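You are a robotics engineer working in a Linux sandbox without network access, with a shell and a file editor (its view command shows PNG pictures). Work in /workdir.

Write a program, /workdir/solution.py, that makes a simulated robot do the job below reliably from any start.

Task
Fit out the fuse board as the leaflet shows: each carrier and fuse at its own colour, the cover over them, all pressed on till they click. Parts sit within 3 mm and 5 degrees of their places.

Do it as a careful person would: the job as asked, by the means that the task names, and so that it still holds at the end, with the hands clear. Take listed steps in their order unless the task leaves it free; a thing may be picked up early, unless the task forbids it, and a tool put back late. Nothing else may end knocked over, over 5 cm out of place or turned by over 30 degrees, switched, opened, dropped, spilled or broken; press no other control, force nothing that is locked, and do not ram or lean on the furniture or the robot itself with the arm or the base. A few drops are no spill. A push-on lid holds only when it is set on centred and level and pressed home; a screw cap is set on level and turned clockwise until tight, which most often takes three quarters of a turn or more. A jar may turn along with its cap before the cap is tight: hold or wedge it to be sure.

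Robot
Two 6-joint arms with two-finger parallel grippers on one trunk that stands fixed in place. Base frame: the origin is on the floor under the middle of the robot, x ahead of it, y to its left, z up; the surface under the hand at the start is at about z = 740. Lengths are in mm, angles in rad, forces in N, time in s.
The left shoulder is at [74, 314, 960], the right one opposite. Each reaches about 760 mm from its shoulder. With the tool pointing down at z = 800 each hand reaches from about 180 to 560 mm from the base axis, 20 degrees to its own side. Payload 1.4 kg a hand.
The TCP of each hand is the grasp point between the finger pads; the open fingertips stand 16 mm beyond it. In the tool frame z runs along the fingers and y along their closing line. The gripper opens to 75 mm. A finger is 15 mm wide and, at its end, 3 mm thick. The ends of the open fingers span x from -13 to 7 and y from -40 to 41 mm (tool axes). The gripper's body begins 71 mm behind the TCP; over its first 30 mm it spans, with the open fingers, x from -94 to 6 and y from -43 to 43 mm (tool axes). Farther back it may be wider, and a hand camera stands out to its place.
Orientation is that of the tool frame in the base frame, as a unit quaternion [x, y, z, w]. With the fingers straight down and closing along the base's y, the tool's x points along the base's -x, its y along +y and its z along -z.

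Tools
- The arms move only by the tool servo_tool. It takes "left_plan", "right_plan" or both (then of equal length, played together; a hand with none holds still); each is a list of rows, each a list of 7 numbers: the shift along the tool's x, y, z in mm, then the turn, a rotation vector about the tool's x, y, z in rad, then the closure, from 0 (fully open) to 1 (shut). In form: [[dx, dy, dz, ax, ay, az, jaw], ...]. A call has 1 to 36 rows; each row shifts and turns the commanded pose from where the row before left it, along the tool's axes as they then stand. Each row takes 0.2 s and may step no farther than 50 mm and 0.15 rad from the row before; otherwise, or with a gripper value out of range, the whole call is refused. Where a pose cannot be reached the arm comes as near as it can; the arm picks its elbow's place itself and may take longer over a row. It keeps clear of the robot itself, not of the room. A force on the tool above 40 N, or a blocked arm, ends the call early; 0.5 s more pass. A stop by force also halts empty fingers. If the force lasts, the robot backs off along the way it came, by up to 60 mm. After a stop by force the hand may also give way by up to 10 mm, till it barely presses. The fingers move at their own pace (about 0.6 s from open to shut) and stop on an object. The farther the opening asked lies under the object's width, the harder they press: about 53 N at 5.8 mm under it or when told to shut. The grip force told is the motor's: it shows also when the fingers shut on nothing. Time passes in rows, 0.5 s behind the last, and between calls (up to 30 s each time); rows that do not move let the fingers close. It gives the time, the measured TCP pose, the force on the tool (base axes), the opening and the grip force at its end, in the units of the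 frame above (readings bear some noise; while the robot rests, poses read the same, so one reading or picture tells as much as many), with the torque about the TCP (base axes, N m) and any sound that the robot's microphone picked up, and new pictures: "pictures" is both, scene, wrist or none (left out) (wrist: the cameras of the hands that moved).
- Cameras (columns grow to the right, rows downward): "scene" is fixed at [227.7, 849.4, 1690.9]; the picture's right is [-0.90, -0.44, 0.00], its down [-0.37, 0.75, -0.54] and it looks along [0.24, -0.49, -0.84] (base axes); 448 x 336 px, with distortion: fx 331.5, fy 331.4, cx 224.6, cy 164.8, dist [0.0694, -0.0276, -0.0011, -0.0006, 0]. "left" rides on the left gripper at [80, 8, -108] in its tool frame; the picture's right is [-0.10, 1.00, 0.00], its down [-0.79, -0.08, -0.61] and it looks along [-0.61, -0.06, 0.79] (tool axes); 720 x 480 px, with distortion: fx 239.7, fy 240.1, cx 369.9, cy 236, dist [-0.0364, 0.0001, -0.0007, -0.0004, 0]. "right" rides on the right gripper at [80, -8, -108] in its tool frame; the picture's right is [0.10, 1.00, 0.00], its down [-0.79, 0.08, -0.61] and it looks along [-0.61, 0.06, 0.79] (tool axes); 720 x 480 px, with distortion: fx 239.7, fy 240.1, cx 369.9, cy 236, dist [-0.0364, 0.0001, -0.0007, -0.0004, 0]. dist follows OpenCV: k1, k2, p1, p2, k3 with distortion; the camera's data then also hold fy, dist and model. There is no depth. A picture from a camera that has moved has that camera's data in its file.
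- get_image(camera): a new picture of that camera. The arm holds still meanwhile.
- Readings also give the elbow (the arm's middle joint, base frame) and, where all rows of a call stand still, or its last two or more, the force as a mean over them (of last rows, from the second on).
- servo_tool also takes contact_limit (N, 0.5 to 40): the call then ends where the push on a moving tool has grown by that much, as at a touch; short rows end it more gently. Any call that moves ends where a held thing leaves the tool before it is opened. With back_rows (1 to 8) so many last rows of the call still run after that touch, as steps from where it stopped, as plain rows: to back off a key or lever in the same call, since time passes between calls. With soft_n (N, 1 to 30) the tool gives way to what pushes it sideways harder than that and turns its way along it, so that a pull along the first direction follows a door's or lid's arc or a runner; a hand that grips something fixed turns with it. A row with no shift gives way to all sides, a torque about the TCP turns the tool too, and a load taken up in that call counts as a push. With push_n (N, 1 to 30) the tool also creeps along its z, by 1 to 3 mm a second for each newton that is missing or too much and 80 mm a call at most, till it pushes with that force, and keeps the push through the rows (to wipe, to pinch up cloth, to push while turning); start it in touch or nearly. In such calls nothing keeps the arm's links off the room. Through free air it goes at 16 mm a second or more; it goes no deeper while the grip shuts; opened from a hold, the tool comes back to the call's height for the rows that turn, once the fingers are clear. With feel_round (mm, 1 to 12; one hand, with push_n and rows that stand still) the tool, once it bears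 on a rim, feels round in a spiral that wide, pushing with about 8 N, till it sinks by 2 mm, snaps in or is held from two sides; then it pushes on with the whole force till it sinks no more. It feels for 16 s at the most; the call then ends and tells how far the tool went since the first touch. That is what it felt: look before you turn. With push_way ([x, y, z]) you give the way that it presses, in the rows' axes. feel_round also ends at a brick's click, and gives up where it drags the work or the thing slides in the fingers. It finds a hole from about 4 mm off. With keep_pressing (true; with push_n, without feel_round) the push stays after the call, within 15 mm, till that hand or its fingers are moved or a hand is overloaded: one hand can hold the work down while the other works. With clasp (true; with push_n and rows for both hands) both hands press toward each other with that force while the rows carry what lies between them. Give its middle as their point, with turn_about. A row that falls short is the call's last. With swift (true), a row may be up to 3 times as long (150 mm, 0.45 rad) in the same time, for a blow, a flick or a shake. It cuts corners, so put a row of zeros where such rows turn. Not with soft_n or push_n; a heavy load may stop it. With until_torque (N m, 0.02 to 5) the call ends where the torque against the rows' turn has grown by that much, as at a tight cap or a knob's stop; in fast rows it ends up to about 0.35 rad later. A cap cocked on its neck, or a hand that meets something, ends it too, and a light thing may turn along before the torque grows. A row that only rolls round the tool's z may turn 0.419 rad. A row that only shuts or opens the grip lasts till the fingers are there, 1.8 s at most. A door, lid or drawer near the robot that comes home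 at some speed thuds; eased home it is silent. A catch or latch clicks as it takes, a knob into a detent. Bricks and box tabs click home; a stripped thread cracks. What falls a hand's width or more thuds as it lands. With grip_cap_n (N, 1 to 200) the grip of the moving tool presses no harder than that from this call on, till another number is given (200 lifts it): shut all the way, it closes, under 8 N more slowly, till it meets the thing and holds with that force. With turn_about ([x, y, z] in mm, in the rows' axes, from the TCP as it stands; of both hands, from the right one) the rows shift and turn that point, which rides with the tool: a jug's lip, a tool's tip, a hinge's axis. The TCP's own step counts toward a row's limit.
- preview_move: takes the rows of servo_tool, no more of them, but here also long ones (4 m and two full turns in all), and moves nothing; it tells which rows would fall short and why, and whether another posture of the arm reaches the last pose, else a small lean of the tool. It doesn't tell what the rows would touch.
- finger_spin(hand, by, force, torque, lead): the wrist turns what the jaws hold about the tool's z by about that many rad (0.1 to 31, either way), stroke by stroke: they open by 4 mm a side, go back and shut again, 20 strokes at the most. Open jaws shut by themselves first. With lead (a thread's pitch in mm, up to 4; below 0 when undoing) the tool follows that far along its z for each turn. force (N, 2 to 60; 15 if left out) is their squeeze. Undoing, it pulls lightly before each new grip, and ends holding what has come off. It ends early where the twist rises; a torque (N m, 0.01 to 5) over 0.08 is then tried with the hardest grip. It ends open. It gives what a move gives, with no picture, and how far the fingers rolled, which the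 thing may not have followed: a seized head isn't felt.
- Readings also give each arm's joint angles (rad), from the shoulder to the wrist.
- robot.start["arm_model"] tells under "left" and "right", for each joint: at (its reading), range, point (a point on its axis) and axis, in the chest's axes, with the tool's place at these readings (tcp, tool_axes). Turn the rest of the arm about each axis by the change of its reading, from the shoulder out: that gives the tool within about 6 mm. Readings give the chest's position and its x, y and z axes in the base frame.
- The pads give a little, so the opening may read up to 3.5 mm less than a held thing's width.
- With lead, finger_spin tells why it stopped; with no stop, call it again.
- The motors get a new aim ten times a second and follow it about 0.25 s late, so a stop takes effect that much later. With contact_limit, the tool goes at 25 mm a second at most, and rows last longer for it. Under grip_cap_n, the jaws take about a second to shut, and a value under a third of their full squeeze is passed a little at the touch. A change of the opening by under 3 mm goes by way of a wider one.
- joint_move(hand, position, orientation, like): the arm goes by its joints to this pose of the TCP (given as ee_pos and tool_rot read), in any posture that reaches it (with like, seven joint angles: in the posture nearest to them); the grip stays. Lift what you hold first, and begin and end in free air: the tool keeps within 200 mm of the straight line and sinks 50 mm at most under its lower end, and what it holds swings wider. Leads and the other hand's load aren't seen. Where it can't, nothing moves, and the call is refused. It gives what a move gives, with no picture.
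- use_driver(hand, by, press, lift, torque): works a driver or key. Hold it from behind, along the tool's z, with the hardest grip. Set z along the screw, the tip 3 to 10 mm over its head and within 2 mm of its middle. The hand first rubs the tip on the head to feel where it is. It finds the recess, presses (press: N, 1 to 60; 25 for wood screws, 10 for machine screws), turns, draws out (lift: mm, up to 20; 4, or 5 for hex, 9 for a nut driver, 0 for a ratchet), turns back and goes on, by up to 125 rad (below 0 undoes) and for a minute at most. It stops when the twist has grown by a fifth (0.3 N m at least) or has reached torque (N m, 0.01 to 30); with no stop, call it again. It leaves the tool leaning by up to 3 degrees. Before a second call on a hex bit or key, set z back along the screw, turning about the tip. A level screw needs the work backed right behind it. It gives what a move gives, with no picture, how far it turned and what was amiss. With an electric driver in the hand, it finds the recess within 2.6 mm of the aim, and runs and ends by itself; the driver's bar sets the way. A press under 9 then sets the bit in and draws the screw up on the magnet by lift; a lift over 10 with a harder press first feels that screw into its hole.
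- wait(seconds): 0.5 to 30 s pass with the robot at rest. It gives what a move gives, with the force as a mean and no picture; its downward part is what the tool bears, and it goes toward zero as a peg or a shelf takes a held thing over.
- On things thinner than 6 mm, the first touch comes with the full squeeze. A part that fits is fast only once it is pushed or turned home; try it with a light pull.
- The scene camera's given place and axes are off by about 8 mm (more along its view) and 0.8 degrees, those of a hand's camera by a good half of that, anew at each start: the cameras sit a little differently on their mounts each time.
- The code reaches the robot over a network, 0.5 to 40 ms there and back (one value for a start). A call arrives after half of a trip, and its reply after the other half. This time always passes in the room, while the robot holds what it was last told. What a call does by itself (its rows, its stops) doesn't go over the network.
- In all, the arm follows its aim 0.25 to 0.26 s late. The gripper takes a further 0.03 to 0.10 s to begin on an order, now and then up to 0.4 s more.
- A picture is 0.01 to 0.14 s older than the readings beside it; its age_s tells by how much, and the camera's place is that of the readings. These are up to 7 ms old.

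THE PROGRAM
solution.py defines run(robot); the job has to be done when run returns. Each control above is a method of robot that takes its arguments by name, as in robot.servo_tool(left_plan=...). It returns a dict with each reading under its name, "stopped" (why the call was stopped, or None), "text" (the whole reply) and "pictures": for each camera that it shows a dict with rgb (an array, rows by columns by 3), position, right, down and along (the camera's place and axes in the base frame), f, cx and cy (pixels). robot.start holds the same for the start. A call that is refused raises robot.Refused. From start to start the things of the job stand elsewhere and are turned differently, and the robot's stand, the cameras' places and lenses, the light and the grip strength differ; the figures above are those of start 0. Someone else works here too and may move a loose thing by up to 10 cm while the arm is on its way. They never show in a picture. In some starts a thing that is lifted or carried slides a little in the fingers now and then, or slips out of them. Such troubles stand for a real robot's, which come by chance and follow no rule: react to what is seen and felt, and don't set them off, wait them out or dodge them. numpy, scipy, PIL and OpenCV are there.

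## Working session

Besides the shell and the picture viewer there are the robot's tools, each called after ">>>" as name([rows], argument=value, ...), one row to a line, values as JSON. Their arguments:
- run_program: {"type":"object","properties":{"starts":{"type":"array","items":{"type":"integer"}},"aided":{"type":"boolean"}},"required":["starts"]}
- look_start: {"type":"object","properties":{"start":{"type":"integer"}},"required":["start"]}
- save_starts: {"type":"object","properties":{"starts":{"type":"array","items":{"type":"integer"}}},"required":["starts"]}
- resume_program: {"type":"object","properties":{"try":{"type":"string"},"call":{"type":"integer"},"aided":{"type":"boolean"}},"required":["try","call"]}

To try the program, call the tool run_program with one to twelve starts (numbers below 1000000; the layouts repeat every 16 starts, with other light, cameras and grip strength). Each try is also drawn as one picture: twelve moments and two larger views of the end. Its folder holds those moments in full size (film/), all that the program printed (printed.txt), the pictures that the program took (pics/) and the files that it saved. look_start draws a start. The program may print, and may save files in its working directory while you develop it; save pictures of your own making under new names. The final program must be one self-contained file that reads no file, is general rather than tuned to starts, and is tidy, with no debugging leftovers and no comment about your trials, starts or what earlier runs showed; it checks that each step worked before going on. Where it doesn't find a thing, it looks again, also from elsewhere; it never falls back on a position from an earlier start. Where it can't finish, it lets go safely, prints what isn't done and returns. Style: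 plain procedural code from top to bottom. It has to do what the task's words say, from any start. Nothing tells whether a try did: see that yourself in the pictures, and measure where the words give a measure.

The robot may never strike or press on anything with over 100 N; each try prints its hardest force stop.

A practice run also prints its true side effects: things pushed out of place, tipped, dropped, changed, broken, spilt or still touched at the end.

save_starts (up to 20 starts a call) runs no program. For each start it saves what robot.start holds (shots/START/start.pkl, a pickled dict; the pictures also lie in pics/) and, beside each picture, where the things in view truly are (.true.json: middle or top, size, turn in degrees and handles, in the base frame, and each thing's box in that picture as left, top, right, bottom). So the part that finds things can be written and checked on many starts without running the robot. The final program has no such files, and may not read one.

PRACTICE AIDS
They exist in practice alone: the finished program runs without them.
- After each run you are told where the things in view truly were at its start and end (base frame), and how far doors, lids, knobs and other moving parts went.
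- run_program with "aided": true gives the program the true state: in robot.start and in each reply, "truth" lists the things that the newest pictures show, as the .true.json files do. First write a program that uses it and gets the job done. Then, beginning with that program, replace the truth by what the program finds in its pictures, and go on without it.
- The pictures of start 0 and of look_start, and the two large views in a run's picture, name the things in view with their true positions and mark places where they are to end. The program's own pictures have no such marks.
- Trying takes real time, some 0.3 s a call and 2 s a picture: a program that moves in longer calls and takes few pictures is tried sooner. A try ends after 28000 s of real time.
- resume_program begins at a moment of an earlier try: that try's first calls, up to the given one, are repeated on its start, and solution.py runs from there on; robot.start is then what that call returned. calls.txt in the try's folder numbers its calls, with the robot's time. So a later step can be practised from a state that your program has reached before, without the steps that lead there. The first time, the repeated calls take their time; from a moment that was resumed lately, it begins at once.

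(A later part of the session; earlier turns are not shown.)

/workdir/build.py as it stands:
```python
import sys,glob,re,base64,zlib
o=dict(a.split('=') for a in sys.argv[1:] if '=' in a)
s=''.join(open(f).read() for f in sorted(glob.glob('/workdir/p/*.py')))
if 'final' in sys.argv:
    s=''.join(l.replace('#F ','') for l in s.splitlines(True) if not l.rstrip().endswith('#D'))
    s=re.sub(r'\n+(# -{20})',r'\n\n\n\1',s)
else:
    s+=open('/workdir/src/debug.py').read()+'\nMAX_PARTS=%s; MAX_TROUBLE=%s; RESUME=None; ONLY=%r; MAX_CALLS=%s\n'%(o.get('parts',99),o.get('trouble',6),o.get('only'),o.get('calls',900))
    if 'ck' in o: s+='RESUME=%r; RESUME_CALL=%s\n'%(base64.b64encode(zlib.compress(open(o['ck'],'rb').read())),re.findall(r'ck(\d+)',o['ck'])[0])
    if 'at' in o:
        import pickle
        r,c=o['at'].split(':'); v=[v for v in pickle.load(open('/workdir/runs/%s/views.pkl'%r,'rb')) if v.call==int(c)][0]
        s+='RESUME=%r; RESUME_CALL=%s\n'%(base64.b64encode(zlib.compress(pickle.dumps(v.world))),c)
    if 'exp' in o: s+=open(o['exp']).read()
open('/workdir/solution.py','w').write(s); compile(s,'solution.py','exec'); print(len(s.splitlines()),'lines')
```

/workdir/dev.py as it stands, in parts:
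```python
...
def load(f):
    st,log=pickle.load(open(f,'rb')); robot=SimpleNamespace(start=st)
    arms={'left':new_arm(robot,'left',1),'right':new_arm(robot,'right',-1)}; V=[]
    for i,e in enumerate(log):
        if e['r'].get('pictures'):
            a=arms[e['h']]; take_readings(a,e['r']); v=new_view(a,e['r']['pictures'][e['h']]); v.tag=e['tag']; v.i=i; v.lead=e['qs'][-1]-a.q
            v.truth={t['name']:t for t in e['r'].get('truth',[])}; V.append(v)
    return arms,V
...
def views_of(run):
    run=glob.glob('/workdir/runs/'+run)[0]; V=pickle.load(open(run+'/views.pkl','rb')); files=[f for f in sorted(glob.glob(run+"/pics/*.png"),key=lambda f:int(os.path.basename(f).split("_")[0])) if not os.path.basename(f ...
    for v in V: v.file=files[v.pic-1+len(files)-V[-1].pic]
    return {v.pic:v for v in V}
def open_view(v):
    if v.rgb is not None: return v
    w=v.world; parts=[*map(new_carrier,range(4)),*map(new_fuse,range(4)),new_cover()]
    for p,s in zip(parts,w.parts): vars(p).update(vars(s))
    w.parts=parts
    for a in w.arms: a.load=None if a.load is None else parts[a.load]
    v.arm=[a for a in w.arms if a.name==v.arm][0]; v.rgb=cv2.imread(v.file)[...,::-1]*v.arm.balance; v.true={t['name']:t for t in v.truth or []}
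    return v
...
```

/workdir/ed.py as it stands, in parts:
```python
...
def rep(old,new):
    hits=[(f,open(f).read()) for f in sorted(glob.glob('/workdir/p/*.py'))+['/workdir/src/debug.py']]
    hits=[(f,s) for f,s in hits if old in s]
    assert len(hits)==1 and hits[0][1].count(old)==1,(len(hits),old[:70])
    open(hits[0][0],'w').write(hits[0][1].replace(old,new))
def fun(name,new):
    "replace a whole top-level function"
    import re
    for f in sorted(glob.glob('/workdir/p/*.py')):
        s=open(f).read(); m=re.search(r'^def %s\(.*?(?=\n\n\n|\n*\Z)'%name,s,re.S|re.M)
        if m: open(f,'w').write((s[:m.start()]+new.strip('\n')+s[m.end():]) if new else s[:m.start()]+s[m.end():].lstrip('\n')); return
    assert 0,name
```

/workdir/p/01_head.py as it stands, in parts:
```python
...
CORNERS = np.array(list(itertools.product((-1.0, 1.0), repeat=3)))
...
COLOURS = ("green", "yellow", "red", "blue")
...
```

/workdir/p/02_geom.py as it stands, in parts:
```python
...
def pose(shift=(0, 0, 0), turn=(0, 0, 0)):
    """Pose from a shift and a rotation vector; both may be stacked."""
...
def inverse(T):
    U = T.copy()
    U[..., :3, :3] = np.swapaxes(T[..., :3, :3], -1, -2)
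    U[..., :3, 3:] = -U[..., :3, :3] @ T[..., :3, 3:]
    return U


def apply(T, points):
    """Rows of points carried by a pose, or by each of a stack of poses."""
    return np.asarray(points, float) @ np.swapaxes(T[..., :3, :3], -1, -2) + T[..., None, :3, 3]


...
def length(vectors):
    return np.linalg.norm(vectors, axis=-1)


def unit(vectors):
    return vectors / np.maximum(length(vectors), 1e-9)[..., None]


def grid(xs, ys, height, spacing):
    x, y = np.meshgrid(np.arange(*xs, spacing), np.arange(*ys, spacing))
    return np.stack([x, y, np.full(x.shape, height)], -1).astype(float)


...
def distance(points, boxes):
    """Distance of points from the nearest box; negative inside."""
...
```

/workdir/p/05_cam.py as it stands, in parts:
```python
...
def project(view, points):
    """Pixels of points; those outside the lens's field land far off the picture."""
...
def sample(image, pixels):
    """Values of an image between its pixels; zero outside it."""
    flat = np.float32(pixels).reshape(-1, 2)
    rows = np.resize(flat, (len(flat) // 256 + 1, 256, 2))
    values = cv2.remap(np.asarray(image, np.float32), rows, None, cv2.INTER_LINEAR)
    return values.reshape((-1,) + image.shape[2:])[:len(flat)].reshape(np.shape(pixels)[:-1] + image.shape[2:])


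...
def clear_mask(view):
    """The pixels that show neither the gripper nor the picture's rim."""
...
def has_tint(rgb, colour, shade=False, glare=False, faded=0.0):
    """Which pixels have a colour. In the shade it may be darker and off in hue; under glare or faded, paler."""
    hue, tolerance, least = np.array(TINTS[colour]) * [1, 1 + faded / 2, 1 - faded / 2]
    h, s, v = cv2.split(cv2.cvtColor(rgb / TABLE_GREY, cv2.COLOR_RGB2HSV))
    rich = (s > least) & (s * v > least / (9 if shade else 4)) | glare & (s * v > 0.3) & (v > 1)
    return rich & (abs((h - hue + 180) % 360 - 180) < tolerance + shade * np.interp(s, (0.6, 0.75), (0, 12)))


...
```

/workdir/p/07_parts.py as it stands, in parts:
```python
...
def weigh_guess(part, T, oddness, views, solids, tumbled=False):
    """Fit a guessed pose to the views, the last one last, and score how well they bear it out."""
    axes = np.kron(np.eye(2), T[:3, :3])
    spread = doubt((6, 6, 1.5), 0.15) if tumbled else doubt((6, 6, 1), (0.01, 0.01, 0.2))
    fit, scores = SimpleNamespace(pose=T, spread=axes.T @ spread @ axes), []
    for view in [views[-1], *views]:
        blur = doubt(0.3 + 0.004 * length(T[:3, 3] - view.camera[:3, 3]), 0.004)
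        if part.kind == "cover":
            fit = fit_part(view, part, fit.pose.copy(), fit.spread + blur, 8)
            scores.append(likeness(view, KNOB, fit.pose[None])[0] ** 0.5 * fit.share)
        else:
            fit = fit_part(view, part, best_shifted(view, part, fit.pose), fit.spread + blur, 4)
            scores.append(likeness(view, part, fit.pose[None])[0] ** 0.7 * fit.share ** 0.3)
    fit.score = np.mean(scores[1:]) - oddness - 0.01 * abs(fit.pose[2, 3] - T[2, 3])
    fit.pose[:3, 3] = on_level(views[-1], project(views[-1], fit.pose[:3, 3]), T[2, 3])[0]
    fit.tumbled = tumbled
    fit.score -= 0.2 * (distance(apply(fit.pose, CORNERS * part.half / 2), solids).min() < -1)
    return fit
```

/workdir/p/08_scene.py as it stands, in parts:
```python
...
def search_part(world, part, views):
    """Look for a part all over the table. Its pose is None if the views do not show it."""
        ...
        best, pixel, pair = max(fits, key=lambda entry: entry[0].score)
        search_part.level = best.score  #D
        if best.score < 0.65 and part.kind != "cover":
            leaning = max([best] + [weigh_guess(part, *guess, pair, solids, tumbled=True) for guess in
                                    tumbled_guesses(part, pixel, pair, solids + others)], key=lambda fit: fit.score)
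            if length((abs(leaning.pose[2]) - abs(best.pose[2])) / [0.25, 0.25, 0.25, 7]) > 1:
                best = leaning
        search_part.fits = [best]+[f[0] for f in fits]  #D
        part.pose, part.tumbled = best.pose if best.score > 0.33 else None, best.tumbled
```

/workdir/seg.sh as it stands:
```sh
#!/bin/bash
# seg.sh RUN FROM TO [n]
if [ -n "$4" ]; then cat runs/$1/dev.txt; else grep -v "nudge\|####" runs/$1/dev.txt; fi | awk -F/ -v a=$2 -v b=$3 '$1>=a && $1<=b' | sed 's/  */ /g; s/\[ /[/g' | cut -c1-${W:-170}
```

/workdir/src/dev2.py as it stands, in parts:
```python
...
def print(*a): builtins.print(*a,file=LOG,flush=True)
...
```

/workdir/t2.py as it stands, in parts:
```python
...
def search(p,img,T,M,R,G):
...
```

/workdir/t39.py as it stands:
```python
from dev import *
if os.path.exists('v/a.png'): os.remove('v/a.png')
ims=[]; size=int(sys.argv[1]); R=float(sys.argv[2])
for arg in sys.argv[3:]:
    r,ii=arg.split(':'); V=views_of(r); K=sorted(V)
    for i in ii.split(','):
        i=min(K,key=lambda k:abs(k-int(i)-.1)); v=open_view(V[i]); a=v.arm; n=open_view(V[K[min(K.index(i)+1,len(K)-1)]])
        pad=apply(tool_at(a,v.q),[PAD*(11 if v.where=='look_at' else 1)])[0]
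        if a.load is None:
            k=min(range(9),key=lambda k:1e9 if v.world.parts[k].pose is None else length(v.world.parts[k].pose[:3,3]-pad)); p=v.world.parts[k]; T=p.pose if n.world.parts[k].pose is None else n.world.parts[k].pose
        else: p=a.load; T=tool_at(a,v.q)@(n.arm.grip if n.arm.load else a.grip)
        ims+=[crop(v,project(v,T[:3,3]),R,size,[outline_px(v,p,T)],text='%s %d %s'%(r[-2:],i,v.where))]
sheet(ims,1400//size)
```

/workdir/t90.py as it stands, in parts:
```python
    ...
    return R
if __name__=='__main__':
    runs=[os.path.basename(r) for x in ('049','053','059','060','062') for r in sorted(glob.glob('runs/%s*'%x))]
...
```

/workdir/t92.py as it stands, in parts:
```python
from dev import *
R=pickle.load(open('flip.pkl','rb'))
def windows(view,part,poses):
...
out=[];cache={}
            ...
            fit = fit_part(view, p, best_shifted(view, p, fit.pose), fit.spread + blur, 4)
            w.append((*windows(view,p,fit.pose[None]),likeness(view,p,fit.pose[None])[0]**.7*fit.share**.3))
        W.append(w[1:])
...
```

```bash
cd /workdir && cp -r p src/p_v2 && cat ed.py && cat > e40.py <<'EOF'
from ed import *
fun('likeness','''def close_up(view, part, poses):
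    """For poses at about one place: the picture there at 1 mm a pixel, its clear pixels, and the part drawn at each.

    In the drawings 1 stands for paint and 2 for brass.
    """
    middle = apply(poses, part.hull.points).mean((0, 1))
    zoom = length(middle - view.camera[:3, 3]) / view.focal[0]
    corner = project(view, middle) - 60 / zoom
    window = corner + grid((0, 120), (0, 120), 0, 1)[..., :2] / zoom
    solids = [part.hull.points] + [apply(middle, CORNERS * half) for middle, half in part.metal]
    centres = np.array([solid.mean(0) for solid in solids])
    roots = np.clip(centres, -part.half, part.half)
    corners = [np.int32((project(view, apply(poses, solid)) - corner) * zoom * 8) for solid in solids]
    drawings = np.zeros((len(poses), 120, 120), np.uint8)
    for i, eye in enumerate((inverse(poses) @ view.camera)[:, :3, 3]):
        for j in np.argsort(((centres - roots) * (eye - roots)).sum(1)):
            cv2.fillConvexPoly(drawings[i], cv2.convexHull(corners[j][i]), 2 * (part.kind == "carrier") if j else 1, 8, 3)
    return sample(view.rgb, window), sample(clear_mask(view), window) > 0.99, drawings


def likeness(view, part, poses):
    """For poses at about one place: how well the part's paint and brass overlap those in the picture."""
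    rgb, clear, drawings = close_up(view, part, poses)
    paint = has_tint(rgb, part.colour, glare=True)
    glints = has_tint(rgb, "yellow", glare=True) & ~has_tint(rgb, "yellow")
    brass = (has_tint(rgb, "brass") | glints) & (part.kind == "carrier")
    paint, brass = (cv2.dilate(np.uint8(mask), cv2.getStructuringElement(1, (3, 3))) > 0 for mask in (paint, brass))
    scores = []
    for drawn in drawings:
        near = cv2.dilate(drawn, np.ones((15, 15), np.uint8)) > 0
        agreed = (drawn == 1) & paint | (drawn == 2) & brass
        scores.append((agreed & clear).sum() / (30 + (((drawn > 0) | near & (paint | brass)) & clear).sum()))
    return np.array(scores)


def metal_match(view, part, T):
    """How well a carrier's pins and clips fall on the thin things in the picture."""
    rgb, clear, (drawn,) = close_up(view, part, T[None])
    rgb = np.clip(rgb, 0, 255)
    thin = np.minimum(length(rgb - cv2.medianBlur(np.uint8(rgb), 15)), 50)
    near = clear & (cv2.dilate(drawn, np.ones((9, 9), np.uint8)) > 0)
    seen, expected = (unit((near * (image - image[near].sum() / max(near.sum(), 1))).ravel())
                      for image in (thin, cv2.GaussianBlur(np.float32(drawn == 2), (0, 0), 1)))
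    return seen @ expected
''')
rep('''    fit.score -= 0.2 * (distance(apply(fit.pose, CORNERS * part.half / 2), solids).min() < -1)
    return fit
''','''    fit.score -= 0.2 * (distance(apply(fit.pose, CORNERS * part.half / 2), solids).min() < -1)
    return fit


def right_way_up(part, fit, views, solids):
    """A carrier's body looks the same when it is turned over; its pins and clips tell which way it lies."""
    same, turned = (weigh_guess(part, fit.pose @ pose(turn=X * roll), 0, views, solids, fit.tumbled) for roll in (0, np.pi))
    merits = [way.score + 0.5 * np.mean([metal_match(view, part, way.pose) for view in views]) + 0.015 * way.pose[2, 2]
              for way in (same, turned)]
    return turned.pose if merits[1] > merits[0] else fit.pose
''')
rep('''        part.pose, part.tumbled = best.pose if best.score > 0.33 else None, best.tumbled
''','''        if best.score > 0.33:
            part.pose = right_way_up(part, best, pair, solids) if part.kind == "carrier" else best.pose
            part.tumbled = best.tumbled
''')
rep('''    return turned.pose if merits''','''    right_way_up.margin = merits[0] - merits[1]  #D
    return turned.pose if merits''')
EOF
python3 e40.py; cat > t94.py <<'EOF'
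from dev import *
from multiprocessing import Pool
cv2.setNumThreads(1)
R=pickle.load(open('flip.pkl','rb'))
def work(run):
    V=views_of(run); out=[]
    for r in R:
        if r[0]!=run: continue
        a,b=(open_view(V[k]) for k in r[1:3]); p=b.world.parts[COLOURS.index(r[3])]; T=r[7]
        right=abs(r[5]-r[4])<45 if abs(r[4]-90)>20 else r[6][0]>r[6][1]
        search_part(b.world,p,[a,b]); ok=(p.pose[:3,2]@T[:3,2]>0)==right
        out.append((r[:5],abs(right_way_up.margin)*(1 if ok else -1)))
    return out
if __name__=='__main__':
    O=sum(Pool(2).map(work,sorted({r[0] for r in R}),1),[])
    for lo,hi in ((0,20),(20,70),(70,110),(160,181)):
        M=sorted([(round(float(m),2),r[0][-3:],r[1],r[3][0]) for r,m in O if lo<=r[4]<hi]); print(lo,len(M),M[:5],M[len(M)//2][0])
EOF
time OMP_NUM_THREADS=1 python3 t94.py
```

```text
import glob
def rep(old,new):
    hits=[(f,open(f).read()) for f in sorted(glob.glob('/workdir/p/*.py'))+['/workdir/src/debug.py']]
    hits=[(f,s) for f,s in hits if old in s]
    assert len(hits)==1 and hits[0][1].count(old)==1,(len(hits),old[:70])
    open(hits[0][0],'w').write(hits[0][1].replace(old,new))
def fun(name,new):
    "replace a whole top-level function"
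    import re
    for f in sorted(glob.glob('/workdir/p/*.py')):
        s=open(f).read(); m=re.search(r'^def %s\(.*?(?=\n\n\n|\n*\Z)'%name,s,re.S|re.M)
        if m: open(f,'w').write((s[:m.start()]+new.strip('\n')+s[m.end():]) if new else s[:m.start()]+s[m.end():].lstrip('\n')); return
    assert 0,name
0 164 [(0.15, '169', 30, 'r'), (0.18, '171', 44, 'r'), (0.18, '184', 51, 'b'), (0.19, '147', 82, 'r'), (0.19, '179', 103, 'b')] 0.27
20 13 [(0.17, '503', 29, 'y'), (0.19, '505', 45, 'r'), (0.21, '507', 70, 'r'), (0.22, '141', 118, 'b'), (0.22, '157', 99, 'b')] 0.22
70 111 [(0.03, '135', 106, 'y'), (0.05, '177', 59, 'r'), (0.08, '186', 86, 'y'), (0.08, '195', 45, 'y'), (0.09, '500', 23, 'y')] 0.21
160 38 [(0.08, '500', 34, 'y'), (0.09, '505', 35, 'y'), (0.13, '501', 38, 'y'), (0.14, '501', 36, 'y'), (0.16, '505', 60, 'r')] 0.22
real	2m19.530s
user	4m8.406s
sys	0m0.940s
```

```bash
cd /workdir && python3 build.py only=carrier trouble=8
```

```text
1910 lines
```

>>> resume_program(try="062_start501", call=209, aided=true)

```text
start 501: the program ran to its end; ended at 1594 s after 522 calls; force stops 0; side effects: none; picture: runs/063_start501/film.png
truly, at the start (base frame, mm): slate fuse board middle [552.0, 182.0, 758.0], turned -42.0 degrees; green fuse carrier middle [513.0, 481.0, 769.0], turned -78.0 degrees; green fuse middle [429.0, -100.0, 747.0], turned 179.0 degrees; yellow fuse carrier middle [442.0, 642.0, 753.0], turned 132.0 degrees; yellow fuse middle [382.0, -246.0, 747.0], turned -47.0 degrees; red fuse carrier middle [571.0, 352.0, 761.0], turned -104.0 degrees; red fuse middle [464.0, 4.0, 747.0], turned 94.0 degrees; blue fuse carrier middle [501.0, 540.0, 769.0], turned -78.0 degrees; blue fuse middle [501.0, -161.0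, 757.0], turned -97.0 degrees; clear fuse cover middle [692.0, -147.0, 783.0], turned 145.0 degrees; fuse holder middle [504.0, -137.0, 747.0], turned -97.0 degrees; carrier holder middle [507.0, 510.0, 751.0], turned -78.0 degrees
truly, at the end (base frame, mm): slate fuse board middle [552.0, 182.0, 758.0], turned -42.0 degrees; green fuse carrier middle [498.0, 243.0, 784.0], turned -42.0 degrees; green fuse middle [429.0, -100.0, 747.0], turned 179.0 degrees; yellow fuse carrier middle [538.0, 207.0, 784.0], turned 138.0 degrees; yellow fuse middle [382.0, -246.0, 747.0], turned -47.0 degrees; red fuse carrier middle [578.0, 171.0, 784.0], turned -42.0 degrees; red fuse middle [464.0, 4.0, 747.0], turned 94.0 degrees; blue fuse carrier middle [619.0, 135.0, 784.0], turned 138.0 degrees; blue fuse middle [501.0, -161.0, 757.0], turned -97.0 degrees; clear fuse cover middle [692.0, -147.0, 783.0], turned 145.0 degrees
blue carrier: it did not click home; looking again
```

>>> resume_program(try="062_start507", call=249, aided=true)

```text
start 507: the program ran to its end; ended at 2500 s after 1012 calls; force stops 0; side effects: none; picture: runs/064_start507/film.png
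truly, at the start (base frame, mm): slate fuse board middle [499.0, 253.0, 758.0], turned -95.0 degrees; green fuse carrier middle [489.0, 518.0, 769.0], turned -112.0 degrees; green fuse middle [554.0, -6.0, 747.0], turned -132.0 degrees; yellow fuse carrier middle [576.0, 674.0, 753.0], turned -113.0 degrees; yellow fuse middle [371.0, -77.0, 747.0], turned 71.0 degrees; red fuse carrier middle [466.0, 463.0, 769.0], turned -112.0 degrees; red fuse middle [360.0, 125.0, 747.0], turned -10.0 degrees; blue fuse carrier middle [511.0, 574.0, 769.0], turned -112.0 degrees; blue fuse middle [400.0, 8.0, 747.0], turned -30.0 degrees; clear fuse cover middle [725.0, -4.0, 783.0], turned -98.0 degrees; fuse holder middle [465.0, -30.0, 747.0], turned -90.0 degrees; carrier holder middle [500.0, 546.0, 751.0], turned -112.0 degrees
truly, at the end (base frame, mm): slate fuse board middle [499.0, 253.0, 758.0], turned -95.0 degrees; green fuse carrier middle [515.0, 332.0, 784.0], turned -95.0 degrees; green fuse middle [554.0, -6.0, 747.0], turned -132.0 degrees; yellow fuse carrier middle [410.0, 587.0, 761.0], turned -30.0 degrees; yellow fuse middle [371.0, -77.0, 747.0], turned 71.0 degrees; red fuse carrier middle [505.0, 225.0, 784.0], turned -95.0 degrees; red fuse middle [360.0, 125.0, 747.0], turned -10.0 degrees; blue fuse carrier middle [500.0, 171.0, 784.0], turned -95.0 degrees; blue fuse middle [400.0, 8.0, 747.0], turned -30.0 degrees; clear fuse cover middle [725.0, -4.0, 783.0], turned -98.0 degrees; fuse holder middle [465.0, -30.0, 747.0], turned -90.0 degrees
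blue carrier: it slipped out of the fingers; looking again
blue carrier: it slipped out of the fingers; looking again
red carrier: it slipped out of the fingers; looking again
red carrier: it slipped out of the fingers; looking again
yellow carrier: it did not click home; looking again
```

```bash
cd /workdir && cp src/final_v2.py solution.py; for s in 063_start501 064_start507; do echo == $s; grep "==\|!!\|letgo\|landed\|seated\|end real" runs/$s/dev.txt | sed 's/  */ /g; s/\[ /[/g; s/ Q .*//' | cut -c1-140; done
```

```text
== 063_start501
41/20 == blue carrier [509.5 542.6 29. ] tilt 0 score [0.78] left lean 36 width 68 x 0 cost 10.5 seat roll 0
88/31 landed [0.1 0.2 -0.1] centred [0. 0. 0.] [0.3 -0.4]
109/37 landed [0.6 -0.2 0.3] centred [2.2 0. 0. ] [0.8 0.1]
120/42 landed [0. 0.3 -0.2] centred [-2.2 -0. 0. ] [0.2 -0.6]
141/49 landed [-0. 0.6 0.4] centred [4.4 0. 0. ] [0.7 1.3]
158/56 landed [-0.2 -0. -0.4] centred [-4.4 -0. 0. ] [0.5 -1.1]
177/65 landed [-1. 0.4 -0.1] [-0. 1.5 0. ] [0. -0.2]
190/72 landed [-0.5 -0.1 -0.1] centred [-0. 1.5 0. ] [0.4 -0.1]
206/79 landed [0.7 -0.1 0.1] centred [0. -1.5 0. ] [1. -0.2]
209/80 !! blue carrier it did not click home [None, None]
223/80 letgo 1/21 0/21 0/21 0/21
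242/89 == blue carrier [361.1 18.1 21. ] tilt 0 score [0.77] left lean 36 width 68 x 0 cost 10.8 seat roll 0
281/104 landed [-0.4 -0.5 -7.5] [0. 0. 0.] [0.8 -0.5]
282/104 seated
286/104 letgo 1/44 1/44 1/44 1/44
290/106 == red carrier [580.8 355.7 21. ] tilt 0 score [0.82] left lean 30 width 26 x 0 cost 5.2 seat roll 0
312/114 landed [0.4 0.5 -8.8] [0. 0. 0.] [-0.3 0.7]
313/114 seated
317/114 letgo 0/44 0/44 0/44 0/44
322/117 == yellow carrier [436.5 87.8 21. ] tilt 180 score [0.77] left lean -54 width 68 x 0 cost 14.9 [405. 50. 13.]
345/124 letgo 89/14 90/13 90/13 90/13
349/126 == yellow carrier [405.1 47.5 13. ] tilt 90 score [0.71] left lean 54 width 68 x 0 cost 6.0 [440. 85. 21.]
377/132 letgo 0/21 0/21 0/21 0/21
381/134 == yellow carrier [438.5 82.6 21. ] tilt 0 score [0.82] left lean 18 width 26 x 0 cost 0.7 seat roll 0
406/143 landed [-0. -0.5 -7.1] [0. 0. 0.] [-0.7 0.4]
407/143 seated
411/143 letgo 1/44 1/44 1/44 1/44
415/145 == green carrier [439.6 359.7 20. ] tilt 180 score [0.76] left lean -2 width 28 x -0 cost 1.4 PINCH [0.0, 0.0, 0.0, 0.0, 0.05, 0.75,
433/150 letgo 134/23 129/21 116/18 90/13
437/152 == green carrier [429.3 361.2 13. ] tilt 89 score [0.73] left lean 84 width 68 x 0 cost 9.3 [405. 330. 13.]
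455/156 letgo 90/13 90/13 90/13 90/13
459/158 == green carrier [403.7 327.2 13. ] tilt 90 score [0.64] left lean 54 width 68 x 0 cost 5.7 [440. 85. 21.]
486/164 letgo 0/21 0/21 0/21 0/21
490/166 == green carrier [436. 87.1 21. ] tilt 0 score [0.81] left lean 12 width 26 x 0 cost 0.6 seat roll 0
512/175 landed [-0.3 -0.7 -7.5] [0. 0. 0.] [-0.8 0.5]
513/175 seated
517/175 letgo 1/44 1/44 1/44 1/44
521/175 letgo - - - -
522/175 end real 2140 cpu 98
== 064_start507
40/19 == blue carrier [515.5 574.5 29. ] tilt 0 score [0.84] left lean 18 width 26 x 0 cost 0.9 seat roll 0
59/25 !! blue carrier it slipped out of the fingers [None, None]
64/25 letgo - - - -
86/36 == blue carrier [507.7 556.4 35. ] tilt 90 score [0.66] left lean -42 width 68 x 0 cost 8.2 [370. 505. 21.]
113/42 letgo - - - -
117/44 == blue carrier [371.2 504.3 21. ] tilt 0 score [0.72] left lean 12 width 26 x 0 cost 0.5 seat roll 0
128/48 !! blue carrier it slipped out of the fingers [None, None]
132/48 letgo - - - -
153/58 == blue carrier [369.3 506.6 21. ] tilt 0 score [0.8] left lean 6 width 26 x 0 cost 0.5 seat roll 0
187/72 landed [-0.1 -0.4 0.4] centred [0. 0. 0.] [-0.6 -0.1]
201/78 landed [0.4 -0.1 0.5] centred [0. 2.2 0. ] [-0.4 0. ]
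216/83 landed [0.2 -0.4 0.7] centred [-0. -2.2 0. ] [-1.3 -0.2]
234/91 landed [-0.1 -0.5 -7.6] [0. 4.4 0. ] [-0.1 -0.1]
235/91 seated
239/91 letgo - - - -
245/95 == green carrier [494. 517. 29.] tilt 0 score [0.82] left lean 12 width 26 x 0 cost 0.5 seat roll 0
273/106 landed [-0.4 -0.4 -7.1] [0. 0. 0.] [-0.9 -0.2]
274/106 seated
278/106 letgo - - - -
282/108 == red carrier [403.1 404.1 20. ] tilt 180 score [0.73] left lean -0 width 28 x -0 cost 1.2 PINCH [0.0, 0.0, 0.0, 0.0, -0.0, -0.75, 
299/111 letgo 134/23 128/21 114/18 90/13
303/113 == red carrier [367.2 504.7 10. ] tilt 75 score [0.7] left lean 54 width 68 x 0 cost 5.7 [370. 505. 21.] TUMBLED
326/117 letgo 14/20 90/13 90/13 90/13
330/119 == red carrier [393.9 510.3 13. ] tilt 90 score [0.71] left lean 90 width 68 x 0 cost 9.9 [405. 400. 13.]
348/123 letgo 89/13 90/13 90/13 90/13
352/125 == red carrier [404.1 402.8 13. ] tilt 89 score [0.7] left lean 54 width 68 x 0 cost 5.9 [370. 505. 21.]
367/129 !! red carrier it slipped out of the fingers [None, None]
371/129 letgo - - - -
391/138 == red carrier [398.8 428.2 13. ] tilt 90 score [0.73] left lean 90 width 68 x 0 cost 10.1 [405. 400. 13.]
403/142 !! red carrier it slipped out of the fingers [None, None]
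407/142 letgo 90/13 90/13 90/13 90/13
428/152 == red carrier [400.6 428.4 13. ] tilt 90 score [0.74] left lean 84 width 68 x 0 cost 10.1 [405. 400. 13.]
445/156 letgo 89/13 90/13 90/13 90/13
449/158 == red carrier [406.1 399.2 13. ] tilt 89 score [0.72] left lean -42 width 68 x 0 cost 8.1 [405. 400. 21.]
472/163 letgo 3/23 50/14 50/14 50/14
476/165 == red carrier [414.9 381.6 14. ] tilt 50 score [0.66] left lean 42 width 68 x 0 cost 4.9 [370. 505. 21.]
505/171 letgo 1/21 0/21 0/21 0/21
509/173 == red carrier [372.1 505.3 21. ] tilt 0 score [0.83] left lean 12 width 26 x 0 cost 0.5 seat roll 0
536/184 landed [-0.4 0.1 -7.9] [0. 0. 0.] [-1. -0.1]
537/184 seated
541/184 letgo 0/44 0/44 0/44 0/44
545/186 == yellow carrier [401.3 613.5 21. ] tilt 180 score [0.49] left lean -54 width 68 x 0 cost 15.1 [370. 295. 13.]
568/192 letgo 88/20 90/13 90/13 90/13
572/194 == yellow carrier [374.4 291.4 13. ] tilt 90 score [0.67] left lean 54 width 68 x 0 cost 5.6 [405. 610. 21.]
597/199 letgo 1/21 0/21 0/21 0/21
601/201 == yellow carrier [407.8 612.3 21. ] tilt 0 score [0.8] left lean 12 width 26 x 0 cost 0.6 seat roll 0
634/212 landed [0.1 0.7 -7.9] [0. 0. 0.] [-1. 0.2]
658/219 landed [0.8 0.4 -9.5] [0. 0. 0.] [-0.9 -0.3]
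719/232 landed [-4.9 1.1 -7.3] [0. 0. 0.] [-0.2 -0.5]
771/242 landed [-4.8 1.1 -7.6] [0. 0. 0.] [0.6 -0.6]
822/251 landed [-10.9 2.4 1.4] [0. 0. 0.] [-4.9 -0.9]
873/261 landed [-10. 2.1 0.5] [0. 0. 0.] [-3.4 -0.8]
928/273 landed [-10.3 2.1 -1.1] [0. 0. 0.] [-1.9 -0.7]
978/282 landed [-11.2 2.3 -0.9] [0. 0. 0.] [-2. -0.7]
982/283 !! yellow carrier it did not click home [None, None]
996/283 letgo 0/21 0/21 0/21 0/21
1012/291 end real 2925 cpu 177
```

```bash
cd /workdir && W=190 ./seg.sh 064_start507 601 725; python3 t39.py 280 110 064_start507:211,213,220,221,232
```

```text
601/201 == yellow carrier [407.8 612.3 21. ] tilt 0 score [0.8] left lean 12 width 26 x 0 cost 0.6 seat roll 0 Q [0.75, 0.88, 1.35, 0.73, -0.18, -0.83]
603/202 track 0.66 [2.4 -2. 0.1 0. 0. 0.5]
603/202 track 0.67 [0.1 0.1 0. 0. 0. 0.1]
605/203 track 0.94 [-1.6 3.4 -0.1 -0. 0. -0. ]
608/204 track 0.85 [-0. -0.4 0. -0. -0. 0.1]
613/204 at grasp [4.6 4.1 5.8 -2.1 1.7 0.3] pad [402.4 609.6 17.7] F [1.3, 1.1, -2.0] gap 43.8 
614/204 shut pad [403.6 609.7 18.1] F [2.2, 2.3, -0.4] gap 25.7 
615/205 grip share 0.93 change [-0.1 0.2 -0. -0. -0. -0. ]
619/207 off seat [0.6 -1.2 36.9 0. 0.3 -0.2] true [-0.6 -2.1 36.3] yaw -1 tilt 2 board 219 0.97 [-0.6 -0.1 0.3]
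621/208 off seat [0.5 -1. 18. 0. 0.4 -0.2] true [-0.6 -2.1 17.3] yaw -1 tilt 2 board 212 0.99 [-0.5 1.3 0.3]
623/209 off seat [1.3 -0.7 18.1 0. 0.1 -0.2] true [0.3 -1. 17.3] yaw -1 tilt 2 board 212 0.98 [-0.3 1.7 0.5]
627/210 off seat [2.4 0.3 18.2 0.4 -0.1 -0.2] true [1.2 0. 18.3] yaw -1 tilt 1 board 216 1.00 [-0.5 1.4 0.6]
631/211 off seat [1.1 0.1 18.3 0.3 0.3 0.1] true [0.2 -0.1 18.3] yaw 0 tilt 1 board 214 0.99 [-0.3 1.4 0.3]
634/212 off seat [0.4 0.6 6.1 0.4 1.1 0.2] true [-0.8 -0.1 6.3] yaw 0 tilt 2 board 197 0.94 [-0.9 1.5 -0.3]
634/212 landed [0.1 0.7 -7.9] [0. 0. 0.] [-1. 0.2]
635/212 push 19 pad [510. 279.8 42.7] F [-3.0, 0.9, 5.5] gap 25.4 
636/212 push 27 pad [509.9 279.5 42.2] F [-9.2, 1.1, 5.1] gap 25.4 
637/213 off seat [0.5 0.7 3. 0.2 1.7 0.1] true [-0.8 -0.1 2.3] yaw 0 tilt 2 board 202 0.96 [-0.7 1.5 -1.1]
640/214 grip share 1.00 change [1.1 -0.1 0. -0. 0. 0.1]
641/214 push 19 pad [510. 278.9 42.6] F [-5.2, -0.1, 5.3] gap 25.4 
642/214 push 27 pad [510.1 279.8 42.2] F [-9.5, 0.1, 5.3] gap 25.4 
642/214 learn [0. 0. -0.]
645/215 off seat [1.4 0.5 2.8 0.1 1.8 0.2] true [0.2 -0.1 4.3] yaw 0 tilt 2 board 200 0.95 [0.3 1.2 2.8]
647/216 off seat [1.1 0.5 3.3 0. 0.9 0.2] true [-0.8 -0.1 4.3] yaw 0 tilt 2 board 207 0.97 [-0.3 1.2 2.6]
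652/217 off seat [1.3 0.9 19.9 0.2 -0. -0.4] true [-0.9 0.9 21.3] yaw -1 tilt 1 board 203 0.96 [-0.3 -0.2 0.9]
655/218 off seat [2.6 -0.4 20. -0.2 -0.3 0. ] true [1.3 -1. 21.3] yaw -1 tilt 2 board 202 0.96 [-0.6 0.5 0.6]
658/219 off seat [1.2 0.5 4.5 -0. 1. 0.2] true [-0.8 -0.1 6.3] yaw 0 tilt 2 board 194 0.95 [-1.1 0.3 -0.2]
658/219 landed [0.8 0.4 -9.5] [0. 0. 0.] [-0.9 -0.3]
659/219 push 19 pad [510. 278.2 42.8] F [-0.6, -0.2, 6.0] gap 25.3 
660/219 push 27 pad [509.8 278.4 42.4] F [-7.0, -0.1, 5.6] gap 25.3 
661/220 off seat [1.2 0.4 1.2 0. 1.4 0.2] true [-0.8 -0.1 2.3] yaw 0 tilt 2 board 194 0.96 [-0.9 0.2 -0.7]
666/221 grip share 0.93 change [1.6 -0.1 0. -0. 0. 0. ]
667/221 push 19 pad [510.7 278.5 42.8] F [-7.6, 0.1, 5.2] gap 25.0 
668/221 push 27 pad [510.7 278.8 42.5] F [-7.1, -0.1, 5.9] gap 25.0 
668/221 learn [5.8 0.6 -8.1]
671/222 off seat [-4.3 0.7 6.3 -0.1 1.7 0.3] true [-0.8 -0.1 2.3] yaw 0 tilt 2 board 194 0.96 [0.3 1. 2.7]
673/223 off seat [-4.3 0.7 6.3 -0.1 1.7 0.2] true [-0.8 -0.1 2.3] yaw 0 tilt 2 board 194 0.95 [-0.3 -0.5 2.7]
679/223 REGAIN [0.4 -2.2 3.8 0. -0.6 -0.3]
682/225 off seat [-4.6 0.7 6.5 -0.1 1. 0.3] true [-0.8 -0.1 2.3] yaw 0 tilt 1 board 193 0.95 [-0.4 0.5 0.9]
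688/225 REGAIN [1.2 -0.7 3.3 0. -0.5 -0.1]
690/226 off seat [-4.6 0.7 6.5 -0.2 0.9 0.2] true [-0.8 -0.1 2.3] yaw 0 tilt 1 board 193 0.95 [-0.4 1. 1. ]
696/226 REGAIN [1.3 0.4 3.3 -0. -0.4 -0. ]
699/228 off seat [-4.6 0.7 6.5 -0.2 0.9 0.2] true [-0.8 -0.1 2.3] yaw 0 tilt 1 board 194 0.96 [-0.5 -0. 0.9]
705/228 REGAIN [1.3 -1.3 3.2 0.1 -0.3 -0.2]
708/230 off seat [-4.9 0.7 6.7 -0.2 0.3 0.2] true [-0.8 -0.1 2.3] yaw 0 tilt 1 board 195 0.96 [-0.7 0.1 0.9]
714/230 REGAIN [1. -1. 3.2 0.1 -0.2 -0.1]
719/232 off seat [-4.9 0.7 6.8 -0.3 0.3 0.2] true [-0.8 -0.1 2.3] yaw 0 tilt 1 board 204 0.98 [-0.9 1.3 -0.3]
719/232 landed [-4.9 1.1 -7.3] [0. 0. 0.] [-0.2 -0.5]
720/232 push 19 pad [510. 278.7 42.9] F [-9.2, -0.3, 3.5] gap 25.0 
721/232 push 27 pad [510.1 278.8 42.7] F [-3.7, 0.4, 6.9] gap 25.0 
722/233 off seat [-4.8 0.6 5.9 -0.1 0.6 0.2] true [-0.8 -0.1 2.3] yaw 0 tilt 1 board 199 0.95 [-1.2 1.2 -0.5]
722/233 learn [0. 0. -0.]
725/234 off seat [-4.8 0.7 6. -0.1 0.6 0.2] true [-0.8 -0.1 2.3] yaw 0 tilt 1 board 194 0.95 [0.3 0.5 2.8]
```

View /workdir/v/a.png

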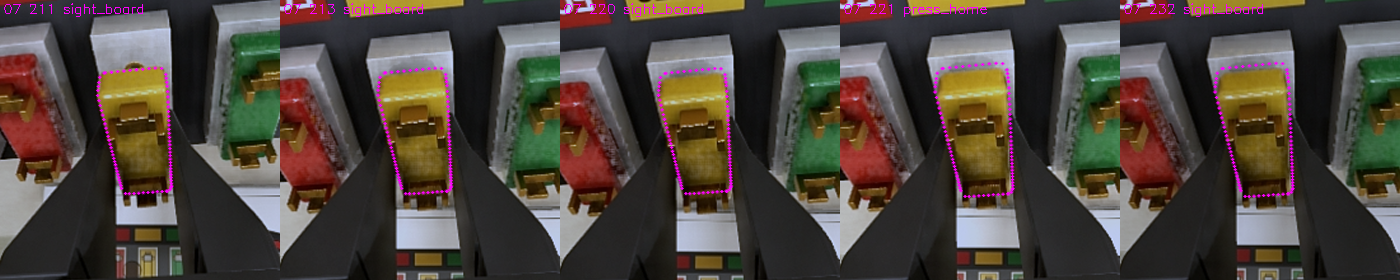

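```bash
cd /workdir && W=150 ./seg.sh 064_start507 605 614 n; W=150 ./seg.sh 064_start507 637 640 n;  W=150 ./seg.sh 064_start507 661 666 n; grep -h "at grasp" runs/064_start507/dev.txt runs/063_start501/dev.txt | cut -c1-90;  grep -c REGAIN runs/06[034]*/dev.txt | tr '\n' ' '; grep -n "REGAIN\|ADRIFT\|short\|>>" runs/064_start507/dev.txt | head -12 | cut -c1-150
```

```text
605/203 track 0.94 [-1.6 3.4 -0.1 -0. 0. -0. ]
606/203 nudge [0. -7.2 -0. 20.2 0. 10.5] [-1.3 -0.8 -0.5 28.9 0.5 9.9] [0. -37.6 0. 20.2 0. 18. ]
607/203 nudge [0. -6.1 0. -6.5 -5.7 -4.9] [1.4 -1. -1.4 -6.4 -4.1 -2.9] [0. -39. 0. -21.4 -22. -20.5]
608/204 track 0.85 [-0. -0.4 0. -0. -0. 0.1]
610/204 nudge [0. -5.9 0. 9.5 0. 1.9] [-1.8 -0.6 -1. 20.3 -0.1 1.9] [0. -39.1 0. 18.7 0. 18.3]
611/204 nudge [0. 0. -8.9 0. -5.4 -3.3] [1.2 0.2 -28. -0.1 -4.7 -4.1] [0. 0. -14.5 0. -22. -21.5]
612/204 nudge [0. 0. 17.8 1.3 1.9 0. ] [0.4 0.1 1.7 9.6 1.8 -1.9] [0. 0. 14.1 17.3 20.7 0. ]
613/204 nudge [0. 8.5 -0. 7.9 0. 0. ] [0.8 23.7 0.3 18.9 -0.3 0. ] [0. 39.2 0. 15.7 0. 0. ]
613/204 at grasp [4.6 4.1 5.8 -2.1 1.7 0.3] pad [402.4 609.6 17.7] F [1.3, 1.1, -2.0] gap 43.8 
614/204 shut pad [403.6 609.7 18.1] F [2.2, 2.3, -0.4] gap 25.7 
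637/213 off seat [0.5 0.7 3. 0.2 1.7 0.1] true [-0.8 -0.1 2.3] yaw 0 tilt 2 board 202 0.96 [-0.7 1.5 -1.1]
640/214 grip share 1.00 change [1.1 -0.1 0. -0. 0. 0.1]
661/220 off seat [1.2 0.4 1.2 0. 1.4 0.2] true [-0.8 -0.1 2.3] yaw 0 tilt 2 board 194 0.96 [-0.9 0.2 -0.7]
663/220 nudge [0. 0. 0. 2.6 0. -3.2] [1.6 -1.1 -2.7 10.4 1.1 -2. ] [0. 0. 0. 15.2 0. -19.6]
664/220 nudge [0. 0. -0. -4.8 3.4 0. ] [0.9 0.1 -0.1 -8.2 6.4 1.9] [0. 0. 0. -21.4 20.5 0. ]
666/221 grip share 0.93 change [1.6 -0.1 0. -0. 0. 0. ]
55/23 at grasp [ 1.4  0.3 -0.   0.6 -0.6 -0.2] pad [514.9 574.9  31.9] F [10.5, 6.4, -1.0]
95/39 at grasp [ 0.9  0.   0.9 -0.2  0.3  0.2] pad [504.9 554.1  31.8] F [3.4, 1.8, -0.9] 
124/47 at grasp [ 0.6  0.8  1.1 -0.3  0.2  0. ] pad [368.4 506.6  23. ] F [1.5, 1.5, 1.3] 
163/63 at grasp [ 0.5 -0.4  0.8  0.   0.4 -0.2] pad [370.3 509.3  23.5] F [1.3, 0.0, 1.4] 
253/98 at grasp [-0.4 -0.8  0.8  0.3  0.2  0.1] pad [492.9 517.5  31.5] F [4.5, 3.1, 2.1] 
288/110 at grasp [-0.5 -0.7  0.2 -0.1 -0.   0.3] pad [404.7 406.3  19.8] F [-1.5, -2.8, -0
309/115 at grasp [ 0.2 -0.1  1.2  0.   0.4  0.5] pad [366.7 506.9   9.7] F [-5.2, -3.1, -0
337/121 at grasp [-0.8  0.7 -1.   0.1 -0.1 -0.1] pad [397.5 509.1  13.9] F [-3.8, -2.2, -0
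361/127 at grasp [ 7.8  0.5 -8.4  0.8  4.6  0.3] pad [403.8 404.3  24.9] F [-4.3, -1.6, 5.
399/141 at grasp [-1.1 -0.4 -0.4  0.1 -0.2  0.5] pad [401.5 431.7  13.4] F [2.2, -0.1, -1.
434/154 at grasp [-0.7  0.1 -0.8  0.   0.2  0.2] pad [401.8 432.2  13.7] F [-0.9, -0.8, 0.
457/161 at grasp [ 0.4 -0.5  0.3  0.4  0.2 -0.3] pad [404.5 401.4  12.3] F [-0.9, -0.8, -0
488/169 at grasp [-0.2  0.6 -5.6 -0.1  0.4  0.4] pad [416.1 382.1  21.2] F [-4.2, -0.4, 3.
521/176 at grasp [ 0.   0.7  0.3 -0.8  0.5 -0. ] pad [370.1 506.3  24. ] F [-2.1, -1.0, -1
556/189 at grasp [ 0.3  0.4 -0.7 -0.   0.8 -0.1] pad [397.7 612.3  16.8] F [-1.1, -2.1, -0
580/197 at grasp [ 0.4  1.   1.1 -0.1  0.   0.2] pad [373.6 292.9  12.4] F [-4.8, -2.4, 2.
613/204 at grasp [ 4.6  4.1  5.8 -2.1  1.7  0.3] pad [402.4 609.6  17.7] F [1.3, 1.1, -2.0
71/24 at grasp [-0.9 -0.9 -0.8  0.   0.3 -0.4] pad [509.9 551.5  33.8] F [4.3, 0.9, -0.5] 
251/92 at grasp [ 0.8  0.3  0.3  0.1 -0.   0.2] pad [358.7  17.3  22.7] F [-1.2, -0.1, -0.
299/108 at grasp [-0.7  0.9 -1.1 -0.4 -0.1  0.2] pad [580.4 353.3  25.6] F [3.2, 0.8, -0.7
333/121 at grasp [ 0.7 -0.2  0.4 -0.2 -0.2 -1.6] pad [437.6  92.5  14.5] F [-2.0, 0.1, 0.6
363/129 at grasp [ 0.4  0.3 -0.6  0.3 -0.   0.5] pad [404.7  46.1  13.7] F [-2.9, 6.5, -0.
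392/137 at grasp [-0.2 -0.4 -0.3 -0.2  0.4  0.5] pad [440.1  82.5  24.6] F [-0.5, 1.0, -0.
423/149 at grasp [ 0.8  0.4  0.8 -0.  -0.  -0.1] pad [441.  360.6  19.2] F [1.2, -1.1, 1.5
444/154 at grasp [ 0.5 -0.4  0.8  0.4  0.4 -0.1] pad [430.  359.2  12.1] F [0.3, 0.2, -1.0
471/161 at grasp [-0.6  0.5 -1.   0.8 -0.1  0.3] pad [402.5 334.5  13.5] F [1.7, 1.7, -0.9
498/169 at grasp [-0.1  0.3  1.1 -0.5 -0.2  0.1] pad [437.6  88.7  23.3] F [3.2, -1.8, -1.
runs/060_start176/dev.txt:0 runs/060_start177/dev.txt:0 runs/060_start178/dev.txt:2 runs/060_start181/dev.txt:0 runs/060_start183/dev.txt:0 runs/060_start184/dev.txt:12 runs/060_start186/dev.txt:2 runs/060_start188/dev.txt:0 runs/060_start189/dev.txt:1 runs/060_start190/dev.txt:0 runs/060_start191/dev.txt:1 runs/060_start195/dev.txt:0 runs/063_start501/dev.txt:1 runs/064_start507/dev.txt:31 20:60/25    >> servo_tool stopped in row 1 (left hand): the held thing left the tool; the commanded pose is now the measured one 
54:127/48    >> servo_tool stopped in row 10 (left hand): the held thing left the tool; the commanded pose is now the measured one 
76:178/68    REGAIN [ 1.1  0.9 -0.2 -0.  -0.1 -0.1]
121:235/91    >> servo_tool  snap
148:274/106    >> servo_tool  snap
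206:366/129    >> servo_tool stopped in row 24 (left hand): the held thing left the tool; the commanded pose is now the measured one 
220:402/142    >> servo_tool stopped in row 11 (left hand): the held thing left the tool; the commanded pose is now the measured one 
294:537/184    >> servo_tool  snap
399:679/223    REGAIN [ 0.4 -2.2  3.8  0.  -0.6 -0.3]
407:688/225    REGAIN [ 1.2 -0.7  3.3  0.  -0.5 -0.1]
415:696/226    REGAIN [ 1.3  0.4  3.3 -0.  -0.4 -0. ]
423:705/228    REGAIN [ 1.3 -1.3  3.2  0.1 -0.3 -0.2]
```

```bash
cd /workdir && python3 - <<'EOF'
import glob,re,numpy as np
R=[]
for f in glob.glob('runs/05[39]*/dev.txt')+glob.glob('runs/06[02]*/dev.txt'):
    kind=None
    for l in open(f):
        if ' == ' in l: kind=l
        m=re.search(r'at grasp \[(.*?)\]',l)
        if m and 'carrier' in kind and 'seat roll' in kind:
            v=np.array(m[1].split(),float); R.append((v[2],v[:3],f[5:17],l.split()[0]))
z=np.array([r[0] for r in R]); print(len(z),np.percentile(z,[0,5,25,50,75,95,100]))
for r in sorted(R,key=lambda r:-r[0])[:5]: print(r)
EOF
```

```text
106 [-11.4   -1.1   -0.5   -0.15   0.3    0.8    1.3 ]
(np.float64(1.3), array([1.3, 1.6, 1.3]), '060_start191', '133/51')
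(np.float64(1.2), array([-0.6,  0.6,  1.2]), '059_start171', '51/22')
(np.float64(1.0), array([0.9, 1.5, 1. ]), '059_start170', '249/79')
(np.float64(0.9), array([-0.8,  0.1,  0.9]), '060_start181', '56/25')
(np.float64(0.8), array([0.6, 1.2, 0.8]), '053_start145', '108/42')
```

```bash
cd /workdir && W=150 ./seg.sh 063_start501 41 90;  grep -B1 landed runs/063_start501/dev.txt | grep "off seat" | sed 's/  */ /g' | cut -c1-120 | head -9; W=150 ./seg.sh 064_start507 153 188; grep -B1 landed runs/064_start507/dev.txt | grep "off seat" | sed 's/  */ /g' | cut -c1-120 | head -4; python3 t39.py 280 110 063_start501:24,25,31 064_start507:64,72
```

```text
41/20 == blue carrier [509.5 542.6 29. ] tilt 0 score [0.78] left lean 36 width 68 x 0 cost 10.5 seat roll 0 Q [0.36, 1.06, 1.07, 0.95, -0.63, -1.37]
43/21 track 0.87 [-1.1 3.1 0.3 0. -0. 0.3]
43/21 track 0.86 [0.1 0.1 0. 0. 0. 0.2]
45/22 track 0.54 [5.5 6.9 1.7 0. 0. -0.4]
52/22 REGAIN [-2.2 4. 0.2 -1.4 -0.4 0.1]
54/23 track 0.57 [-3. -1.6 -0.8 0. -0. -0. ]
62/24 track 0.62 [0. -0.2 -0.1 0. 0. -0.5]
71/24 at grasp [-0.9 -0.9 -0.8 0. 0.3 -0.4] pad [509.9 551.5 33.8] F [4.3, 0.9, -0.5] gap 75.0 
72/24 shut pad [509.5 551.5 34. ] F [5.3, 1.4, -0.3] gap 67.1 
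74/26 grip share 0.75 change [0. 1.1 0. -0. 0. -0. ]
78/28 off seat [0.7 -2.3 35.7 -0.7 0.1 0. ] true [-0.3 -10.4 35.3] yaw 0 tilt 0 board 157 0.90 [0.2 -0. -0.4]
80/29 off seat [1.4 -1.5 17.3 -0.8 -0.2 0.2] true [0.5 -9.7 17.3] yaw 0 tilt 0 board 142 0.86 [0.4 0.7 -0.7]
85/30 off seat [-0.8 1.1 19. -0.1 0.3 -0.1] true [-2.2 -6.7 19.3] yaw 0 tilt 1 board 152 0.90 [0.4 0.6 -0.5]
88/31 off seat [-0.2 0.2 13.9 -0.7 -0.1 -0.1] true [-1.5 -7.5 14.3] yaw 0 tilt 0 board 137 0.86 [-0.1 0.2 -1.4]
88/31 landed [0.1 0.2 -0.1] centred [0. 0. 0.] [0.3 -0.4]
89/31 push 17 pad [626.2 138.1 59.9] F [-3.1, 0.8, 6.6] gap 67.1 
90/32 off seat [-0.4 0.5 13.9 -0.8 -0.2 -0.2] true [-1.5 -7.5 14.3] yaw 0 tilt 0 board 135 0.85 [-0.4 0.4 -1.6]
90/32 learn [0. 0. -0.]
88/31 off seat [-0.2 0.2 13.9 -0.7 -0.1 -0.1] true [-1.5 -7.5 14.3] yaw 0 tilt 0 board 137 0.86 [-0.1 0.2 -1.4]
109/37 off seat [-0.5 2.7 14.3 -0. -0.5 0.3] true [-1.4 -4.7 14.3] yaw 1 tilt 1 board 141 0.90 [-0.2 0.5 -1.7]
120/42 off seat [-0.2 -2. 13.8 -0.9 0.2 -0. ] true [ -1.7 -10.3 14.3] yaw 0 tilt 0 board 140 0.86 [-0.2 0.5 -1.2]
141/49 off seat [-0.6 3.6 14.4 1.2 -0.4 0.6] true [-1.4 -4.7 14.3] yaw 1 tilt 2 board 136 0.86 [-0.5 -0.4 -1.4]
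158/56 off seat [ 0.2 -3.9 13.6 -1.5 0.1 -0. ] true [ -1.1 -12.5 14.3] yaw 0 tilt 1 board 137 0.84 [-0.4 0.4 -1.4]
177/65 off seat [-1. -0.9 13.9 -0.4 0.5 -0.1] true [-1.6 -8.9 14.3] yaw 0 tilt 0 board 137 0.86 [-0.8 -1. -1.3]
190/72 off seat [-1.1 -0.1 13.9 -0.4 0. 0.2] true [-2.3 -8.2 14.3] yaw 0 tilt 0 board 139 0.86 [-0.5 -0.8 -1.4]
206/79 off seat [ 0.9 0.8 14.1 -0.4 -0.5 -0.2] true [-0.1 -7.6 14.3] yaw 0 tilt 1 board 137 0.85 [-0.5 -0.5 -1.4]
281/104 off seat [ 0.5 0.3 6.5 -1. -0.3 -0.1] true [-0.4 0.2 5.3] yaw 0 tilt 1 board 136 0.86 [-0.3 0.5 -1.3]
153/58 == blue carrier [369.3 506.6 21. ] tilt 0 score [0.8] left lean 6 width 26 x 0 cost 0.5 seat roll 0 Q [0.63, 0.64, 1.81, 0.57, -0.07, -0.43]
156/60 track 0.81 [3.3 2.2 0.1 -0. 0. 0.5]
156/60 track 0.80 [0. 0. 0. -0. 0. 0.]
159/62 track 0.83 [0.1 -0.3 0. 0. 0. -0.2]
162/63 track 0.79 [-0.2 -1. -0. 0. 0. -0.2]
163/63 at grasp [0.5 -0.4 0.8 0. 0.4 -0.2] pad [370.3 509.3 23.5] F [1.3, 0.0, 1.4] gap 43.7 
164/63 shut pad [370.4 509.3 23.5] F [1.4, 1.3, 1.8] gap 25.3 
165/64 grip share 0.77 change [0.7 -0.1 0. 0. 0. 0. ]
170/67 off seat [-1.2 -1.4 36.6 0.4 -0. -0.2] board 327 0.96 [-0.5 0.7 0.1]
172/68 off seat [-1.5 -1.5 19.3 -0.4 0.3 -0. ] board 325 0.97 [-0.3 1.5 -0.2]
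178/68 REGAIN [1.1 0.9 -0.2 -0. -0.1 -0.1]
181/70 off seat [1.7 0.6 19.3 0.4 -0.4 0. ] board 327 0.97 [-0.7 0.6 0.5]
184/71 off seat [1.5 -0.8 19.5 -0.1 -0.4 0.1] board 325 0.96 [-0.5 1.2 0.3]
187/72 off seat [0.1 -0.5 14.4 0. 0.4 0.1] board 324 0.97 [-0.7 1.3 -0.7]
187/72 landed [-0.1 -0.4 0.4] centred [0. 0. 0.] [-0.6 -0.1]
188/72 push 17 pad [501.7 171.3 59.7] F [-9.2, 1.8, 4.6] gap 25.2 
187/72 off seat [ 0.1 -0.5 14.4 0. 0.4 0.1] board 324 0.97 [-0.7 1.3 -0.7]
201/78 off seat [ 2.6 -0.1 14.5 0.1 0. -0.2] board 326 0.97 [-0.8 1.2 -0.9]
216/83 off seat [-1.5 -0.4 14.7 -0.1 1. -0.2] board 326 0.98 [-0.8 0.9 -0.8]
234/91 off seat [ 4.3 -0.4 6.4 -0. -0.3 0.1] board 302 0.95 [-0.8 1.4 -0.4]
```

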